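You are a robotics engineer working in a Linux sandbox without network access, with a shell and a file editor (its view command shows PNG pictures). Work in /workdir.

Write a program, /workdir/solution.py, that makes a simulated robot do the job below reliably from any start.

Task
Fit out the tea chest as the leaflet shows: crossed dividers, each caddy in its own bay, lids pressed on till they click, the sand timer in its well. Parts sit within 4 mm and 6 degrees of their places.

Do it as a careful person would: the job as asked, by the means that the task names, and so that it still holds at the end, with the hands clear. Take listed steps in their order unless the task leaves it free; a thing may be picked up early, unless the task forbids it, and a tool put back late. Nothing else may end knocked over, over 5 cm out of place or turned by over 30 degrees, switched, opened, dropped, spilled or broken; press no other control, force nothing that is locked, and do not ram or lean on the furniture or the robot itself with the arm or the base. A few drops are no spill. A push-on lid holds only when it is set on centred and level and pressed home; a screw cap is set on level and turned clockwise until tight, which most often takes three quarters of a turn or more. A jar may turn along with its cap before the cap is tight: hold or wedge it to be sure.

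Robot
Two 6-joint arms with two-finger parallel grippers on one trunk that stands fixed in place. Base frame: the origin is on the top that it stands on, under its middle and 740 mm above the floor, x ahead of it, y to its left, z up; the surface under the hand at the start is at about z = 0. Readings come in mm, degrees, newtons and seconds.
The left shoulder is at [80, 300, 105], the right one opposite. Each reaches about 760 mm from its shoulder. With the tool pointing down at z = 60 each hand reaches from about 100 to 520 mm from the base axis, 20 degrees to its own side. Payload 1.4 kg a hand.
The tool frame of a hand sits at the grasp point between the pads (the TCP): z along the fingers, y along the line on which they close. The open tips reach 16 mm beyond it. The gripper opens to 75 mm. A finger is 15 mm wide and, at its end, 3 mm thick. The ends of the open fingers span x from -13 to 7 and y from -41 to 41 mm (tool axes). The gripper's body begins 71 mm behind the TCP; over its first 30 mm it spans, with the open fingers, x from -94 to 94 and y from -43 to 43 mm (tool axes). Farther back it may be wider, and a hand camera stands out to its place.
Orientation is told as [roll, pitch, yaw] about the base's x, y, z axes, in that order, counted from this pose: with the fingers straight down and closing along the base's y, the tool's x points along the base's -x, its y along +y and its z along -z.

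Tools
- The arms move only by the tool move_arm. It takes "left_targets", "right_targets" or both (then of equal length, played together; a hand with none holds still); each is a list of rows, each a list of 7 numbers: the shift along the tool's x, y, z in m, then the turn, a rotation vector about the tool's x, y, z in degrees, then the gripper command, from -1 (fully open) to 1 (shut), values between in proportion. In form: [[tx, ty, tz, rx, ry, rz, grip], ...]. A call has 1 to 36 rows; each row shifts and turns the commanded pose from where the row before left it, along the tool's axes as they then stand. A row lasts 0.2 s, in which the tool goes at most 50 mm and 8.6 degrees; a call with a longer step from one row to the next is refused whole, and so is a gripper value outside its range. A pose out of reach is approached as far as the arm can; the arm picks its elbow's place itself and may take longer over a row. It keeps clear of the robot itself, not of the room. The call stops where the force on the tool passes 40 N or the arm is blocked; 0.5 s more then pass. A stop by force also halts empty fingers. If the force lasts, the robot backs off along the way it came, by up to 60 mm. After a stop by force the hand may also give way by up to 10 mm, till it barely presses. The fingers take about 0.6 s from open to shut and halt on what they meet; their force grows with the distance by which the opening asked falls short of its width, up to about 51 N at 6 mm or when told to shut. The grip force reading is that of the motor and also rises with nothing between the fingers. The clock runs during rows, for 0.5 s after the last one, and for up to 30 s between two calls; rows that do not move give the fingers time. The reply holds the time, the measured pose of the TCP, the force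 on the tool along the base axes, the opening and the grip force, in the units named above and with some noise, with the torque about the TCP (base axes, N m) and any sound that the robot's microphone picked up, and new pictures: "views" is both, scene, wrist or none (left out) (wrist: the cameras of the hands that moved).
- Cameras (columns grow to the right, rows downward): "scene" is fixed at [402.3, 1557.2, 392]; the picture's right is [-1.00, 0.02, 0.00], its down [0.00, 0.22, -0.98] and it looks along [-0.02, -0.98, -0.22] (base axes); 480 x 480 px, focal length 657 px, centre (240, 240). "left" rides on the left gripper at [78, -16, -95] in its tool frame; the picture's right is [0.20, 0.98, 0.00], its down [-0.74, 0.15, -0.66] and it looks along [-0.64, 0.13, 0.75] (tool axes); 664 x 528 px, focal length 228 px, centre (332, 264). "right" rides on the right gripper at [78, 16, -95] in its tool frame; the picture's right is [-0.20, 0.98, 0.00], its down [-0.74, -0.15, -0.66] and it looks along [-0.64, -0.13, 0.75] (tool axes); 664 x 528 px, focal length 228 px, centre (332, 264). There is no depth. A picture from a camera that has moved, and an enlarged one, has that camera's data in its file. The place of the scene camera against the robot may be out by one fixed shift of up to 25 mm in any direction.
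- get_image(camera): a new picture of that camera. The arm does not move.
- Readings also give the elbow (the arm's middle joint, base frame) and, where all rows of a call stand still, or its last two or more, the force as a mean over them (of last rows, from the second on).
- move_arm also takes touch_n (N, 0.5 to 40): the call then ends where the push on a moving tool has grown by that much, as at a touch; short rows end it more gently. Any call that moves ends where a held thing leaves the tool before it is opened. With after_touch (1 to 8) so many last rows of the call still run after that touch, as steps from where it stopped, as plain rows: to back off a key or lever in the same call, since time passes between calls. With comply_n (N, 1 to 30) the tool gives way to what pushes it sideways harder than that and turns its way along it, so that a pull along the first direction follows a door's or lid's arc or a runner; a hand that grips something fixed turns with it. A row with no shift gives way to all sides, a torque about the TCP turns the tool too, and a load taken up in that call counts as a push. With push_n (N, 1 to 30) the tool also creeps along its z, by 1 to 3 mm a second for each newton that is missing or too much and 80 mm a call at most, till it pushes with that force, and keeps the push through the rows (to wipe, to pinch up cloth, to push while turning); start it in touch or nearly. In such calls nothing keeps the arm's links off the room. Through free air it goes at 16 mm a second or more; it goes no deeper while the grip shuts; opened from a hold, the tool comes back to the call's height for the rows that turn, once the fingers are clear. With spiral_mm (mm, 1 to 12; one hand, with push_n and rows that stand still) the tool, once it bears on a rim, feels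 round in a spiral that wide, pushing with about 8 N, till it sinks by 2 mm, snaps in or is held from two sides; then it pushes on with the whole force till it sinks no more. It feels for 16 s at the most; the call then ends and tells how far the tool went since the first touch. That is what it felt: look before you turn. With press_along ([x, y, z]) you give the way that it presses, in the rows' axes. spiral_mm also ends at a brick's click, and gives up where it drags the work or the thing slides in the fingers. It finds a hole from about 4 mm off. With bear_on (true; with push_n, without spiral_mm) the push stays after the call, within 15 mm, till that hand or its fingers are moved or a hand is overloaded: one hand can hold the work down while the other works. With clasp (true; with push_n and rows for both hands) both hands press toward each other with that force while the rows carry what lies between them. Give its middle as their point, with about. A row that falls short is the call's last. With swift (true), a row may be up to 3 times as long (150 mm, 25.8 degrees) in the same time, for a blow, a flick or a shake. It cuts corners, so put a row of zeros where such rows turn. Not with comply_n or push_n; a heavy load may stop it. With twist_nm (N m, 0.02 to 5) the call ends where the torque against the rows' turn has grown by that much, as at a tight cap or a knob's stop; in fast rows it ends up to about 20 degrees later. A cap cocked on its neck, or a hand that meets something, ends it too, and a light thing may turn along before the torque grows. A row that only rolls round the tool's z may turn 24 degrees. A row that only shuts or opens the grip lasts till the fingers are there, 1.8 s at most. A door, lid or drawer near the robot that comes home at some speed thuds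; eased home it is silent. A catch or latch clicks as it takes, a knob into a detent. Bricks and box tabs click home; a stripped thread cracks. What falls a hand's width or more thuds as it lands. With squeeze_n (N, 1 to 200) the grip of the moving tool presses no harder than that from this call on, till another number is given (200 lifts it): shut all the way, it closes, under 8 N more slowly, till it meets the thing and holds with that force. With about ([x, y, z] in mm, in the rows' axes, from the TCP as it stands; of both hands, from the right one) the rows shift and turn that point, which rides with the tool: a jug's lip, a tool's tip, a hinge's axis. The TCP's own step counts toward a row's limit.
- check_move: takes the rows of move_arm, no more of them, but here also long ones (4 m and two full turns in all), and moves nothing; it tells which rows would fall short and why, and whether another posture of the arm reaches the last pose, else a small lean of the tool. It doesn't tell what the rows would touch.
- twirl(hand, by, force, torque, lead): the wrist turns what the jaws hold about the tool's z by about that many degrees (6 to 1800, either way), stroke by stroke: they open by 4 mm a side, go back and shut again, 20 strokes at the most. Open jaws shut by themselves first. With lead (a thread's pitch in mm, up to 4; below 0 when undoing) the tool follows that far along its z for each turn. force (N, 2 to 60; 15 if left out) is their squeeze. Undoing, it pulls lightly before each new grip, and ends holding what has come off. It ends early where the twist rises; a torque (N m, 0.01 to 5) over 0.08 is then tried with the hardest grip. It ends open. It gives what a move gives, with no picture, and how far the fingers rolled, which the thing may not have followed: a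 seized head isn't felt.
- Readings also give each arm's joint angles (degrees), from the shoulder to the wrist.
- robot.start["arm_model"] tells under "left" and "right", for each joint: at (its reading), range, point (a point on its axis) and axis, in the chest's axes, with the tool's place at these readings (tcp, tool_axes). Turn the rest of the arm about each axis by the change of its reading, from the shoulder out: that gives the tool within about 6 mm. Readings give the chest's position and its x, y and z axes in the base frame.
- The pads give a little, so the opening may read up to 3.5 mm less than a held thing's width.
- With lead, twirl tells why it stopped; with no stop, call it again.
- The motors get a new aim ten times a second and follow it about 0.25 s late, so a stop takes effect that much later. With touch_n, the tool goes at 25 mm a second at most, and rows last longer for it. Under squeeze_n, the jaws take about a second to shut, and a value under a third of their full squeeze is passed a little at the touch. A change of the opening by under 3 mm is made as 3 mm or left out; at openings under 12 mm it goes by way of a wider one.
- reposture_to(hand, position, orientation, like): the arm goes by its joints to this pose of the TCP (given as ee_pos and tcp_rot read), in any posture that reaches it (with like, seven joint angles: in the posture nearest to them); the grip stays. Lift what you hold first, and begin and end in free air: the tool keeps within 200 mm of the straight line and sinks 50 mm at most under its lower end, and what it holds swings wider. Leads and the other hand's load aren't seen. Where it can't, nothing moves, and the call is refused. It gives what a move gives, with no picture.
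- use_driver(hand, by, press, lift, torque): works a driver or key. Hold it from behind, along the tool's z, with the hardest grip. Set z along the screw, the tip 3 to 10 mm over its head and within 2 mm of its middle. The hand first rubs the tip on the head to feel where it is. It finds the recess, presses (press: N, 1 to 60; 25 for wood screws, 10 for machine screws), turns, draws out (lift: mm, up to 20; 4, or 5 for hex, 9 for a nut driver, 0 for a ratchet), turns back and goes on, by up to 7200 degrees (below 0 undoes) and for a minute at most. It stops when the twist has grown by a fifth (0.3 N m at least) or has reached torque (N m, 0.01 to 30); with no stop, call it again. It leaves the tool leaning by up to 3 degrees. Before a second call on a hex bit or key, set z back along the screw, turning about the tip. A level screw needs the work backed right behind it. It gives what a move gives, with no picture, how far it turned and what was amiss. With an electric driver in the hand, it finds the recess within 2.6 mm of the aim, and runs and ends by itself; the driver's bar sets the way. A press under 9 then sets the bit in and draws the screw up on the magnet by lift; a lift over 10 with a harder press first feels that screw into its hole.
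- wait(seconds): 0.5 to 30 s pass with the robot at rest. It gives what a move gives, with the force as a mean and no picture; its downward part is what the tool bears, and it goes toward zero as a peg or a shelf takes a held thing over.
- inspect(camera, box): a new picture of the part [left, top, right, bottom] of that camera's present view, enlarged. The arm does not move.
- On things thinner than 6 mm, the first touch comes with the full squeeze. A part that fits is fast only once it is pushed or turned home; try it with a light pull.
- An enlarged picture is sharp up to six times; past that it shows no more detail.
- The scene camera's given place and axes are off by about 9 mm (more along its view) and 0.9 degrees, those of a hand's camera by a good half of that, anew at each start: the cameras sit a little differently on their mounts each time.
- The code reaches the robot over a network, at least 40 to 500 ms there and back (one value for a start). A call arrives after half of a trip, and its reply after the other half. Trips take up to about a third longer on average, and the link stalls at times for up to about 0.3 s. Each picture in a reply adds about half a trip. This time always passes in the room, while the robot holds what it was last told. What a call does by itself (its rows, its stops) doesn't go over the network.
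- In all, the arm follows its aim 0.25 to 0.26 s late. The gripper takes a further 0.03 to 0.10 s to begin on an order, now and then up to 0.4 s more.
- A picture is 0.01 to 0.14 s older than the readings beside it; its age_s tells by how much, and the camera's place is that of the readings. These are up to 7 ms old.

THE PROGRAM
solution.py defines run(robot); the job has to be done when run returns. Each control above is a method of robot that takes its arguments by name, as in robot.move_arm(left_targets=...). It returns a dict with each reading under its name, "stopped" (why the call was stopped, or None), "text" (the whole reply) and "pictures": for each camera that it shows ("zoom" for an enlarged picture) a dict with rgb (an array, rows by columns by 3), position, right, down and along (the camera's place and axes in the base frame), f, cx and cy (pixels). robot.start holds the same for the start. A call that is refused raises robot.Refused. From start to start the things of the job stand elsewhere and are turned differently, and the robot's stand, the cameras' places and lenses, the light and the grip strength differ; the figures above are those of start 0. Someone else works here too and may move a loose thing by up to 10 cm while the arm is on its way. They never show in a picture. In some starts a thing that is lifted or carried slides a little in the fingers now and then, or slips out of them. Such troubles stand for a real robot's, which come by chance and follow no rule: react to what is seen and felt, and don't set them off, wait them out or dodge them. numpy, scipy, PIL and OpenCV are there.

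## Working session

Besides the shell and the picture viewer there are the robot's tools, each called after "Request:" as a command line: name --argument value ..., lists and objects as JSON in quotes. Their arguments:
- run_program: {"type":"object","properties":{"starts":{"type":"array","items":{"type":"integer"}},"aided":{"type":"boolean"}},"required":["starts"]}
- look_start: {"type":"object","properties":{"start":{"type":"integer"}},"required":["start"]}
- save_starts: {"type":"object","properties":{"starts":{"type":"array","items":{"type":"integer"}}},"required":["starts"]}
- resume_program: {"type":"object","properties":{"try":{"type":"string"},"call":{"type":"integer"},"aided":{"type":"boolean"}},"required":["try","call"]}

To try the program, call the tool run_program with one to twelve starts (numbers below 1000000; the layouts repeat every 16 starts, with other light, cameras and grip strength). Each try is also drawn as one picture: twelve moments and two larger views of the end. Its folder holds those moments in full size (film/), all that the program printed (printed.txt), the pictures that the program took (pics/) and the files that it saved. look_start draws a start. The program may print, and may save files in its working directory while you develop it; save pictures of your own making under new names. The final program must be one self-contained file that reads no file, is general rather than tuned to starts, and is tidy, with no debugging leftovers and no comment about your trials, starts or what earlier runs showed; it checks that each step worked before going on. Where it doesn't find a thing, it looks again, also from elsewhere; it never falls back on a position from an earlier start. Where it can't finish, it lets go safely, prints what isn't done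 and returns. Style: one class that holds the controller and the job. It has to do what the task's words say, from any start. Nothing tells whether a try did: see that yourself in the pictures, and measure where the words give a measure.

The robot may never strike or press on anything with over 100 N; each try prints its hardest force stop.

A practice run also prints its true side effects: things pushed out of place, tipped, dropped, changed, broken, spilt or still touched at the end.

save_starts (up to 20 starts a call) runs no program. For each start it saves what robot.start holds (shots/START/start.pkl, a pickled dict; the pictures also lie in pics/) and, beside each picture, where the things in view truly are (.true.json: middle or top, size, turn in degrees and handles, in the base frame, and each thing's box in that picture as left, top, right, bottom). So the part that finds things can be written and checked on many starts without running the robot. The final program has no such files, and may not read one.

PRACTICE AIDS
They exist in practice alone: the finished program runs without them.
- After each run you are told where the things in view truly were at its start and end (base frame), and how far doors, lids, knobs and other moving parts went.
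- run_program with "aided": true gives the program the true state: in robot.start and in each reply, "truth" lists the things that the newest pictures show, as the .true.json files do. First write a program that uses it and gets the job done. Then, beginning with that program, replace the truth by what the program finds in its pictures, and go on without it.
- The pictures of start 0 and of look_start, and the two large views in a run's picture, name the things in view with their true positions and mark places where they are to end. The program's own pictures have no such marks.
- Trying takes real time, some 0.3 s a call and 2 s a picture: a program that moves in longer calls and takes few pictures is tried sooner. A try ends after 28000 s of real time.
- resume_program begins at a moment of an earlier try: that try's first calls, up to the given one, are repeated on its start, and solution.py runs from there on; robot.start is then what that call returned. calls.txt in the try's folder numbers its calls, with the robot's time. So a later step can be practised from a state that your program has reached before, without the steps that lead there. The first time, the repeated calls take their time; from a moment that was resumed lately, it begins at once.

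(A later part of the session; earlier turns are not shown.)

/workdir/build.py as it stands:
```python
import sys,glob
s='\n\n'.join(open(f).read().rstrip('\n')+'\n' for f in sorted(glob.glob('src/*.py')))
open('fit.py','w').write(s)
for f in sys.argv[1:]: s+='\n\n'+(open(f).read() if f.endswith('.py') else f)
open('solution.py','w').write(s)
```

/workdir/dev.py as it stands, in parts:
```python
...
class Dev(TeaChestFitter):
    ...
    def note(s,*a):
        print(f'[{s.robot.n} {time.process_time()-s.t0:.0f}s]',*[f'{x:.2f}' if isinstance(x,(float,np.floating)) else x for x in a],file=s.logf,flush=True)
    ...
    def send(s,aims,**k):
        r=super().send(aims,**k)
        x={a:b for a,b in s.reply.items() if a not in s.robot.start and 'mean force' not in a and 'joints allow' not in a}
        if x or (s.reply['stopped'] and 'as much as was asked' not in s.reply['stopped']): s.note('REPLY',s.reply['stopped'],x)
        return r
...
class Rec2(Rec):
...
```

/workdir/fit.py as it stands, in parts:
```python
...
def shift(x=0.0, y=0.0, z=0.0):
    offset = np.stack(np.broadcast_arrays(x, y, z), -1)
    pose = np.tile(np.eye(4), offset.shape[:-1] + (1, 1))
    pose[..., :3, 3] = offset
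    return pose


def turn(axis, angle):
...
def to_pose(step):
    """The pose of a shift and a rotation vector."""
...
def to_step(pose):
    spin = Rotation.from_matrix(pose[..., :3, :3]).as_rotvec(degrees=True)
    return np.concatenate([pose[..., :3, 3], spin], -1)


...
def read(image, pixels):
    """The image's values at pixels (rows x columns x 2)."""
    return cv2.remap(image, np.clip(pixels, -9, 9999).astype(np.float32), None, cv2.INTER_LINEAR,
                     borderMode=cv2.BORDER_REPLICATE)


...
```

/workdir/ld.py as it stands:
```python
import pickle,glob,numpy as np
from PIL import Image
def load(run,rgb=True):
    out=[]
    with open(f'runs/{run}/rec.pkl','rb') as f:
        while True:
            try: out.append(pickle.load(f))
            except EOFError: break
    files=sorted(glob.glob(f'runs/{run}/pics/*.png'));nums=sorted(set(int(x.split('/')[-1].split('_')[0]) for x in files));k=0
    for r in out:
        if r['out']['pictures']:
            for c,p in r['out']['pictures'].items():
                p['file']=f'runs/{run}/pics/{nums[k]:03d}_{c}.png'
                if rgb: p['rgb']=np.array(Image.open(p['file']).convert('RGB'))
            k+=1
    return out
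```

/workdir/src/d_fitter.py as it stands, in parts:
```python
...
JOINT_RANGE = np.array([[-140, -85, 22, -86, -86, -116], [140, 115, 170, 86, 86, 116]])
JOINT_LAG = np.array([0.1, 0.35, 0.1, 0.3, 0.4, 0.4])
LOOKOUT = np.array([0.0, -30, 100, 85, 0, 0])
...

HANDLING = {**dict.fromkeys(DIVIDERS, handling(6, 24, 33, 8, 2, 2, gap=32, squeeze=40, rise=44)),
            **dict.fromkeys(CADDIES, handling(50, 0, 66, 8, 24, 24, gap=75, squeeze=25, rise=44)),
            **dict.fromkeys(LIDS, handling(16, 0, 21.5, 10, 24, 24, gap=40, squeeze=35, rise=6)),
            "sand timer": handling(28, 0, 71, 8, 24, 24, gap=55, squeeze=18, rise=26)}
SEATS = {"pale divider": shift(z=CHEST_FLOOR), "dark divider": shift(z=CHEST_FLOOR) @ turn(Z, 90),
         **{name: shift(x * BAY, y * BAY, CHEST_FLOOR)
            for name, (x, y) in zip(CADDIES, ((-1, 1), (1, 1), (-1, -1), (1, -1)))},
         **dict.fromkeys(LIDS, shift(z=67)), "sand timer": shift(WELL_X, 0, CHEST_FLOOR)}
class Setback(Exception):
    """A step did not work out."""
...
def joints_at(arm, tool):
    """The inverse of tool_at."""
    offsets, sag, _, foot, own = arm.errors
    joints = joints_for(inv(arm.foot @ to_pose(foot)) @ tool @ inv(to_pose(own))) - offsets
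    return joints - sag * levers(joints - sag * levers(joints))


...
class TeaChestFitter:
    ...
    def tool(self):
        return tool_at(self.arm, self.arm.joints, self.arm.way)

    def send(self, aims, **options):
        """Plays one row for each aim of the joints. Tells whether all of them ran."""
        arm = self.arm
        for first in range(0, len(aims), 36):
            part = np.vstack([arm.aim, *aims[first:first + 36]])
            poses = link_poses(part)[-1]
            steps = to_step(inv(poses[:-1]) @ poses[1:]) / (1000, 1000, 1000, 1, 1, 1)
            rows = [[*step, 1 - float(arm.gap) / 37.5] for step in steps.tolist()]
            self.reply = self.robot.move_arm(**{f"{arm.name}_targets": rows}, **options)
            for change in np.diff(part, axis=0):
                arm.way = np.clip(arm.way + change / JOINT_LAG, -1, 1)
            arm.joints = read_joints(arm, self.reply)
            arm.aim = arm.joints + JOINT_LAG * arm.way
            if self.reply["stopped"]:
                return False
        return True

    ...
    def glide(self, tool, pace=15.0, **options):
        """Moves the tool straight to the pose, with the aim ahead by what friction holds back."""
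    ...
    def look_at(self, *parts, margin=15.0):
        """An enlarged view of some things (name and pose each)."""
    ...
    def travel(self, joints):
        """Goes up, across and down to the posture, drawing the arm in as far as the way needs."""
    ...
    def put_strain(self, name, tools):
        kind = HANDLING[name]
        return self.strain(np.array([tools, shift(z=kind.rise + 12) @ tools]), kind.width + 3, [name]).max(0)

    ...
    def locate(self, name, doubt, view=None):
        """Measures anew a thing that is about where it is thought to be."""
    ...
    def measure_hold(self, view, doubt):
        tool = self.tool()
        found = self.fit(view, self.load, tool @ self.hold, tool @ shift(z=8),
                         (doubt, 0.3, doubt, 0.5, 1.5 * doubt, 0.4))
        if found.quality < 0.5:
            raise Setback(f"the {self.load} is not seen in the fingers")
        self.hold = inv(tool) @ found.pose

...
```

```bash
cd /workdir; python - <<'E'
s=open('src/d_fitter.py').read()
s=s.replace("[0.1, 0.35, 0.1, 0.3, 0.4, 0.4]","[0.06, 0.27, 0.08, 0.4, 0.45, 0.38]")
s=s.replace("""            arm.aim = arm.joints + JOINT_LAG * arm.way
""","""            arm.aim = arm.joints + JOINT_LAG * arm.way
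            if not self.reply["stopped"] and "push_n" not in options:
                arm.aim += 0.35 * (part[-1] - arm.aim)
""")
open('src/d_fitter.py','w').write(s)
s=open('dev.py').read()
s=s.replace("and 'joints allow' not in a}","and 'joints allow' not in a and 'stopped' not in a}")
open('dev.py','w').write(s)
E
cat > e4.py <<'E'
class Ex(Dev):
    def put(s,name,base):
        kind = HANDLING[name];seats = SEATS[name] @ kind.turns;s.verbose=False
        seat = seats[s.put_strain(name, s.places[base] @ seats @ inv(s.hold)).argmin()]
        above=lambda h,E=np.eye(4):shift(z=h) @ s.places[base] @ seat @E@ inv(s.hold)
        miss=lambda:to_step(inv(s.places[base] @ seat) @ s.tool() @ s.hold).round(1)
        s.travel(joints_at(s.arm, above(kind.rise + 14)));s.locate(base,3)
        for k in range(14):
            s.glide(above(kind.rise+6));c=s.places[base];h=s.hold
            view = s.look_at((name, s.tool() @ s.hold), (name, s.places[base] @ seat), margin=20)
            s.measure_hold(view,1);s.locate(base,1.5,view)
            s.note('    chest moved',norm(c[:2,3]-s.places[base][:2,3]),'hold',to_step(inv(h)@s.hold)[4])
            E=to_pose(s.random.normal(size=6)*[.6,.6,0,0,0,.2])
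            s.glide(above(kind.rise+1,E));free=s.glide(above(kind.rise-10,E),pace=3,touch_n=3);m=miss();t=s.reply['clock']
            if free: s.note('direct',m);continue
            down=(-s.tool()[Z,:3]).tolist()
            if k%2: s.send([s.arm.aim]*2,push_n=4,spiral_mm=3,press_along=down)
            else:
                a=np.arange(1,19)*1.3;r=np.minimum(a/8,1.5);r[-1]=0
                P=above(m[2]-1.5,shift(r*np.cos(a),r*np.sin(a))@turn(Z,r*.6*np.sin(a*.6)))
                s.send(joints_at(s.arm,P))
            s.note('spiral' if k%2 else 'wiggle',m[[0,1,2,5]],'->',miss()[[0,1,2,5]],s.reply['clock']-t,s.reply['left_wrist_force'])
            if k%2==0: s.glide(above(kind.rise-10),pace=3,touch_n=5);s.note('  then',miss()[2])
            s.glide(shift(z=kind.rise+6-miss()[2])@s.tool(),pace=8)
        super().put(name,base)
        if name=='dark divider': raise Setback()
def run(robot):
    try: Ex(Rec2(robot)).run()
    except Setback: pass
E
python build.py dev.py e4.py
```

```text
(no output)
```

Request:
run_program --starts '[6]' --aided true

```text
start 6: the program ran to its end; ended at 270 s after 148 calls; force stops 0; side effects: divider lower is still touched; picture: runs/013_start6/film.png
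truly, at the start (base frame, mm): tea chest middle [384.0, 168.0, 26.0], turned -42.0 degrees; pale divider middle [494.0, 353.0, 30.0], turned -29.0 degrees; dark divider middle [469.0, 308.0, 30.0], turned -29.0 degrees; tea caddy middle [182.0, 40.0, 37.0], turned 45.0 degrees; tea caddy middle [244.0, -39.0, 37.0], turned 124.0 degrees; tea caddy middle [271.0, 58.0, 37.0], turned -29.0 degrees; tea caddy middle [109.0, -46.0, 37.0], turned -35.0 degrees; sand timer middle [241.0, 225.0, 39.0], turned -172.0 degrees; caddy lid middle [188.0, 274.0, 14.0], turned -113.0 degrees; caddy lid middle [582.0, 403.0, 14.0], turned 175.0 degrees; caddy lid middle [311.0, 427.0, 14.0], turned 10.0 degrees; caddy lid middle [529.0, 536.0, 14.0], turned -176.0 degrees; divider stand middle [482.0, 331.0, 10.0], turned -119.0 degrees; leaflet middle [590.0, 68.0, 133.0], turned -136.0 degrees
truly, at the end (base frame, mm): tea chest middle [385.0, 167.0, 26.0], turned -42.0 degrees; pale divider middle [367.0, 183.0, 88.0], turned -42.0 degrees; dark divider middle [469.0, 308.0, 30.0], turned -29.0 degrees; tea caddy middle [182.0, 40.0, 37.0], turned 45.0 degrees; tea caddy middle [244.0, -39.0, 37.0], turned 124.0 degrees; tea caddy middle [271.0, 58.0, 37.0], turned -29.0 degrees; tea caddy middle [109.0, -46.0, 37.0], turned -35.0 degrees; sand timer middle [241.0, 225.0, 39.0], turned -172.0 degrees; caddy lid middle [188.0, 274.0, 14.0], turned -113.0 degrees; caddy lid middle [582.0, 403.0, 14.0], turned 175.0 degrees; divider stand middle [482.0, 331.0, 10.0], turned -119.0 degrees; leaflet middle [590.0, 68.0, 133.0], turned -136.0 degrees
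```

```bash
cd /workdir; grep -vE " fit | miss " runs/013*/log.txt | cut -c1-150 | sed 's/REPLY None {.the left tool went since the first touch.//'
```

```text
[23 6s] leaflet 0.67
[39 8s] find red caddy 3 | b0.41 q0.86 c0.54 [  1.7  -3.1  -1.6 -45. ]
[39 9s] find green caddy 4 | b0.46 q0.86 c0.62 [   2.8   -4.5   -1.8 -124. ] | b0.02 q0.62 c0.35 [ -20.8  -95.4   -0.6 -124. ]
[39 9s] find blue caddy 3 | b0.66 q0.85 c0.83 [ 1.  -4.  -1.4 29. ]
[39 9s] find yellow caddy 7 | b0.49 q0.91 c0.52 [ 1.2 -5.6 -1.3 35. ] | b0.17 q0.50 c0.58 [-83.5 214.9  -0.1  29. ]
[39 13s] find stand 14 | b0.59 q0.94 c0.78 [ 2.1 -1.1  0.5  0.4] | b0.20 q0.88 c0.30 [   0.8   -1.6    0.1 -179.5]
[39 14s] find sand timer 26 | b0.63 q0.97 c0.56 [  0.4  -1.6   1.5 172. ] | b0.11 q0.54 c0.22 [187.  253.9   0.  172. ]
[39 15s] find lid 1 12 | b0.84 q0.98 c0.92 [  0.4  -1.7  -1.  113. ]
[39 15s] find lid 2 9 | b0.66 q0.86 c0.74 [  4.6   0.3  -1.6 -10. ]
[39 16s] find lid 3 6 | b0.54 q0.95 c0.47 [   4.3   -0.1   -0.4 -175. ]
[39 16s] find lid 4 3 | b0.34 q0.92 c0.34 [  5.    1.5  -0.7 176. ]
[39 16s] misfit [2.75 2.19 1.65 1.36 1.14 1.7  1.38 1.58 1.73 0.97 1.89 1.52 1.06]
[39 16s] errors [-0.03  0.03 -0.92 -3.78  0.98  0.27] [ 0.    0.69  1.9   0.46  0.54 -0.  ] [-0.06 -0.03  0.   -0.02 -0.07 -0.02] [-17.34  -1.93   2.2
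[39 16s] chest [ 1.6 -1.6  0.  -0.2] leaflet [ -3.5 -12.4   0.   -0.9]
[39 16s] plan pale divider 0.62 0.31 1.02 15
[48 16s] closed 5.10 49.70
[54 16s]     chest moved 0.68 hold -0.00
[57 16s] wiggle [ 0.9  0.6 43.1  0.1] -> [ 1.1  1.1 43.6  0.1] 4.20 [0.8, -0.5, 0.2]
[58 16s]   then 42.90
[61 17s]     chest moved 0.74 hold -0.84
[64 17s] REPLY stopped in row 2 (left hand): it sank and bears again, or is held from two sides; the commanded pose is now the measured one {'the left
[64 17s] spiral [-2.3  1.7 43.1  0.2] -> [-0.1 -0.2 23.6 -0.3] 9.70 [-1.2, 1.2, 0.6]
[67 17s]     chest moved 0.40 hold -1.54
[70 17s] wiggle [ 2.5  0.3 43.4  0. ] -> [ 0.4  0.  42.8 -0.1] 4.20 [-0.7, -0.2, -1.2]
[71 17s]   then 40.40
[74 17s]     chest moved 0.26 hold 0.23
[77 17s] REPLY stopped in row 2 (left hand): it sank and bears again, or is held from two sides; the commanded pose is now the measured one {'the left
[77 17s] spiral [ 2.3 -0.7 43.4  0.4] -> [-1.3 -0.5 22.3  0.7] 11.00 [-1.0, 0.4, 0.3]
[80 17s]     chest moved 0.46 hold 2.07
[82 17s] direct [ 0.3  0.7 33.9  0.  -0.2  0.1]
[84 17s]     chest moved 0.82 hold 7.89
[87 17s] : [-1.3, 0.1, -37.9]}
[87 17s] spiral [ 2.   0.8 43.3  0.2] -> [-2.8 -0.3  5.  -0.6] 15.20 [0.8, -0.6, 2.1]
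[90 17s]     chest moved 0.71 hold -3.51
[93 17s] wiggle [ 1.1  1.3 43.5  0. ] -> [-0.4  2.3 42.3  0. ] 4.20 [-1.1, 0.2, 0.0]
[94 17s]   then 42.00
[97 17s]     chest moved 0.78 hold 0.17
[100 17s] REPLY stopped in row 2 (left hand): it sank and bears again, or is held from two sides; the commanded pose is now the measured one {'the lef
[100 17s] spiral [ 0.3  0.6 41.  -0.3] -> [ 3.7 -0.4 -1.7 -0.2] 8.00 [-0.3, 1.2, 3.2]
[103 17s]     chest moved 0.69 hold 4.17
[106 17s] wiggle [-0.1  0.8 42.8 -0.6] -> [-0.9  0.2 43.2 -0.4] 4.20 [-1.6, 0.5, -0.8]
[107 17s]   then 41.50
[110 17s]     chest moved 0.79 hold -1.76
[113 17s] REPLY stopped in row 2 (left hand): it sank and bears again, or is held from two sides; the commanded pose is now the measured one {'the lef
[113 17s] spiral [-0.5 -0.  42.7  0.1] -> [ 1.2 -0.7 30.2  0.2] 5.50 [2.5, -1.7, 4.0]
[116 18s]     chest moved 0.59 hold 5.39
[118 18s] direct [ 0.2  0.6 32.9 -0.3 -0.1  0.1]
[120 18s]     chest moved 1.19 hold 0.24
[123 18s] REPLY stopped in row 2 (left hand): it sank and bears again, or is held from two sides; the commanded pose is now the measured one {'the lef
[123 18s] spiral [ 2.8  0.9 41.4 -0.5] -> [-4.4  0.9 23.  -0.1] 14.90 [0.5, -0.1, 2.1]
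[126 18s]     chest moved 1.33 hold 6.32
[129 18s] wiggle [-0.5 -0.5 37.1  0.2] -> [-2.5  0.7 37.4 -0.1] 4.20 [0.9, 0.2, 0.0]
[130 18s]   then 34.90
[133 18s]     chest moved 1.15 hold 2.73
[136 18s] REPLY stopped in row 2 (left hand): it sank and bears again, or is held from two sides; the commanded pose is now the measured one {'the lef
[136 18s] spiral [-1.6  0.  40.  -0.2] -> [-1.4 -0.7 16.8  0.2] 7.40 [-1.0, 2.1, 2.1]
[147 18s] down [ 0.92 -0.07 27.17  0.19 -0.12  0.07] stopped in row 8 (left hand): the force on the tool changed by as much as was asked; the commande
```

```bash
cd /workdir; python fric.py 013_start6; sed -i 's/handling(6, 24, 33, 8/handling(6, 18, 28, 8/' src/d_fitter.py
cat > e4.py <<'E'
class Ex(Dev):
    def put(s,name,base):
        kind = HANDLING[name];seats = SEATS[name] @ kind.turns;s.verbose=False
        seat = seats[s.put_strain(name, s.places[base] @ seats @ inv(s.hold)).argmin()]
        above=lambda h,E=np.eye(4):shift(z=h) @ s.places[base] @ seat @E@ inv(s.hold)
        miss=lambda:to_step(inv(s.places[base] @ seat) @ s.tool() @ s.hold).round(1)
        s.travel(joints_at(s.arm, above(kind.rise + 14)));s.locate(base,3)
        for k in range(10):
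            s.glide(above(43+16));s.glide(above(43+8));c=s.places[base];h=s.hold
            view = s.look_at((name, s.tool() @ s.hold), (name, s.places[base] @ seat), margin=20)
            s.measure_hold(view,1);s.locate(base,1.5,view)
            s.glide(above(43+4.5));m0=miss();s.glide(above(43+1.5));m=miss();Zs=[];F0=s.reply['left_wrist_force'][2]
            down=(-s.tool()[Z,:3]).tolist()
            if k%2:
              for i in range(5):
                a=np.arange(8)*1.3+2*i;r=np.r_[0,0,[.7]*5,0];q=joints_at(s.arm,above(miss()[2],shift(r*np.cos(a),r*np.sin(a))@turn(Z,r*.8*np.sin(a*.6))))
                s.send(q+s.arm.aim-joints_at(s.arm,s.tool()),push_n=2.5,press_along=down);Zs.append(miss()[2])
                if Zs[-1]<4: break
            else:
              for i in range(12):
                s.glide(above(miss()[2]-np.clip(1.8-(s.reply['left_wrist_force'][2]-F0)/2,-1,1.8)));Zs.append(miss()[2])
                if Zs[-1]<38: break
              s.glide(above(-2),pace=3,touch_n=5);Zs.append(miss()[2])
            s.note('push' if k%2 else 'own ',f'(prev chest {norm(c[:2,3]-s.places[base][:2,3]):.1f} hold {to_step(inv(h)@s.hold)[4]:.1f})',m0[[0,1,5]],m[[0,1,2,5]],*[f'{z:.1f}' for z in Zs])
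            s.glide(shift(z=kind.rise+6-miss()[2])@s.tool(),pace=8)
        super().put(name,base)
        if name=='dark divider': raise Setback()
def run(robot):
    try: Ex(Rec2(robot)).run()
    except Setback: pass
E
python build.py dev.py e4.py
```

```text
013_start6 39 now [0.93 0.72 1.14 0.25 0.3  0.19] none [2.4  0.71 1.9  0.29 0.78 0.37]
  tied [-0.02  0.21  0.15  0.6   0.26  0.25  0.34] [0.83 0.67 0.7  0.25 0.23 0.19] [0.79 0.34 0.51 0.14 0.27 0.15]
  free [-0.04  0.22  0.17  0.63  0.29  0.28 -0.01  0.4   0.21  0.74  0.73  0.19  0.3 ] [0.77 0.64 0.53 0.25 0.24 0.19]
```

Request:
run_program --starts '[6]' --aided true

```text
start 6: the program ran to its end; ended at 461 s after 325 calls; force stops 0; side effects: none; picture: runs/014_start6/film.png
truly, at the start (base frame, mm): tea chest middle [384.0, 168.0, 26.0], turned -42.0 degrees; pale divider middle [494.0, 353.0, 30.0], turned -29.0 degrees; dark divider middle [469.0, 308.0, 30.0], turned -29.0 degrees; tea caddy middle [182.0, 40.0, 37.0], turned 45.0 degrees; tea caddy middle [244.0, -39.0, 37.0], turned 124.0 degrees; tea caddy middle [271.0, 58.0, 37.0], turned -29.0 degrees; tea caddy middle [109.0, -46.0, 37.0], turned -35.0 degrees; sand timer middle [241.0, 225.0, 39.0], turned -172.0 degrees; caddy lid middle [188.0, 274.0, 14.0], turned -113.0 degrees; caddy lid middle [582.0, 403.0, 14.0], turned 175.0 degrees; caddy lid middle [311.0, 427.0, 14.0], turned 10.0 degrees; caddy lid middle [529.0, 536.0, 14.0], turned -176.0 degrees; divider stand middle [482.0, 331.0, 10.0], turned -119.0 degrees; leaflet middle [590.0, 68.0, 133.0], turned -136.0 degrees
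truly, at the end (base frame, mm): tea chest middle [384.0, 168.0, 26.0], turned -42.0 degrees; pale divider middle [367.0, 183.0, 31.0], turned -42.0 degrees; dark divider middle [367.0, 183.0, 31.0], turned 48.0 degrees; tea caddy middle [182.0, 40.0, 37.0], turned 45.0 degrees; tea caddy middle [244.0, -39.0, 37.0], turned 124.0 degrees; tea caddy middle [271.0, 58.0, 37.0], turned -29.0 degrees; tea caddy middle [109.0, -46.0, 37.0], turned -35.0 degrees; sand timer middle [241.0, 225.0, 39.0], turned -172.0 degrees; caddy lid middle [188.0, 274.0, 14.0], turned -113.0 degrees; caddy lid middle [311.0, 427.0, 14.0], turned 10.0 degrees; caddy lid middle [529.0, 536.0, 14.0], turned -176.0 degrees; divider stand middle [482.0, 331.0, 10.0], turned -119.0 degrees; leaflet middle [590.0, 68.0, 133.0], turned -136.0 degrees
```

```bash
cd /workdir; grep -vE " fit | miss |find" runs/014*/log.txt | tail -n +5 | cut -c1-190
```

```text
[39 16s] plan pale divider 0.63 0.32 1.04 15
[48 17s] closed 5.10 50.10
[64 17s] own  (prev chest 0.4 hold 0.0) [-0.4 -0.1  0.1] [ 0.9  0.3 43.4  0.2] 42.6 41.6 41.9 41.7 40.1 37.3 1.4
[75 17s] push (prev chest 0.6 hold -0.8) [-0.1  0.4  0.1] [ 0.2 -0.8 43.9  0.1] 38.2 29.2 22.7 14.9 6.9
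[87 17s] own  (prev chest 0.6 hold 0.0) [-1.   0.3  0.1] [ 1.3 -0.3 45.7 -0.1] 43.0 42.2 41.4 39.1 37.3 0.7
[98 17s] push (prev chest 0.2 hold 0.4) [ 1.4 -0.3  0.1] [ 0.  -0.2 45.4  0.1] 42.3 41.7 41.5 41.2 34.2
[112 17s] own  (prev chest 0.9 hold -2.0) [0.8 0.3 0.2] [-0.4  0.1 44.   0.2] 42.9 42.3 41.8 41.8 40.3 39.1 37.8 4.0
[123 18s] push (prev chest 0.7 hold -5.0) [ 1.4  0.5 -0.4] [-2.7 -0.3 44.7 -0.2] 40.0 31.4 26.4 18.7 12.2
[133 18s] own  (prev chest 0.2 hold -0.2) [ 0.5  0.4 -0.1] [-0.8  0.5 42.9  0. ] 41.0 39.4 37.7 0.6
[144 18s] push (prev chest 0.1 hold -0.0) [-0.1 -0.1  0.1] [ 0.1  0.5 45.4  0. ] 42.8 35.5 28.7 18.9 14.7
[155 18s] own  (prev chest 0.8 hold -0.5) [ 0.6  0.8 -0.1] [-1.1 -0.2 43.9 -0.1] 42.7 40.5 38.5 37.6 0.5
[166 18s] push (prev chest 0.4 hold -0.1) [ 0.2  0.5 -0. ] [ 0.8  0.1 44.6 -0. ] 37.6 31.0 22.4 15.1 10.3
[175 18s] down [-0.34  0.28  0.62 -0.21 -0.05  0.02] stopped in row 14 (left hand): the force on the tool changed by as much as was asked; the commanded pose now lies on the row's line, as f
[177 18s] pressed [-0.27  0.31  0.84 -0.2  -0.08  0.02]
[180 18s] sits [-0.27  0.21  0.61  0.    0.    0.03]
[180 18s] plan dark divider 0.54 0.79 1.93 8
[189 19s] closed 5.10 50.30
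[203 19s] own  (prev chest 0.3 hold 0.2) [ 0.5 -0.6  0. ] [-0.4 -0.5 44.5 -0. ] 41.6 40.0 38.7 37.1 0.6
[214 19s] push (prev chest 0.5 hold 0.1) [ 0.6 -0.1 -0.2] [ 0.6  0.2 44.8 -0.1] 42.4 37.9 30.9 23.2 16.3
[228 19s] own  (prev chest 0.8 hold -0.4) [ 0.3 -0.6 -0.1] [-0.1 -0.  44.4 -0. ] 43.1 42.4 41.2 40.2 39.4 38.3 35.3 0.8
[239 19s] push (prev chest 0.2 hold -0.0) [ 1.   0.  -0.1] [-0.1  0.8 44.8 -0.1] 37.6 31.1 23.3 16.2 8.6
[251 20s] own  (prev chest 0.3 hold 0.0) [ 0.3 -0.2 -0.1] [-0.4 -0.2 44.2 -0.1] 42.6 42.4 40.6 39.3 37.7 0.6
[262 20s] push (prev chest 0.8 hold -0.5) [-0.5 -1.2  0.1] [-0.6  0.7 43.5 -0.1] 40.9 33.3 25.9 18.1 12.2
[273 20s] own  (prev chest 0.3 hold 0.3) [0.8 0.1 0. ] [-0.   0.1 44.7 -0.2] 42.0 41.7 39.8 37.6 0.5
[284 20s] push (prev chest 0.2 hold 0.2) [ 0.  -0.2  0.1] [ 0.   0.5 44.3  0.1] 38.0 32.0 24.1 15.1 7.7
[295 20s] own  (prev chest 0.9 hold 0.0) [ 0.2 -0.   0.1] [ 0.3 -0.5 45.3  0.2] 43.4 41.1 39.5 37.5 0.9
[306 20s] push (prev chest 0.2 hold 0.1) [0.4 0.3 0.2] [-0.2 -0.1 45.1 -0. ] 39.0 31.9 24.7 17.8 10.3
[316 21s] down [-0.19 -0.53 42.71 -0.09 -0.09 -0.13] stopped in row 3 (left hand): the force on the tool changed by as much as was asked; the commanded pose now lies on the row's line, as fa
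[321 21s] down [ 0.29  0.51 -0.08 -0.11 -0.14  0.09] stopped in row 14 (left hand): the force on the tool changed by as much as was asked; the commanded pose now lies on the row's line, as f
[323 21s] pressed [ 0.24  0.75  0.34 -0.13 -0.15  0.09]
[326 21s] sits [-0.    0.6   0.43  0.    0.    0.04]
```

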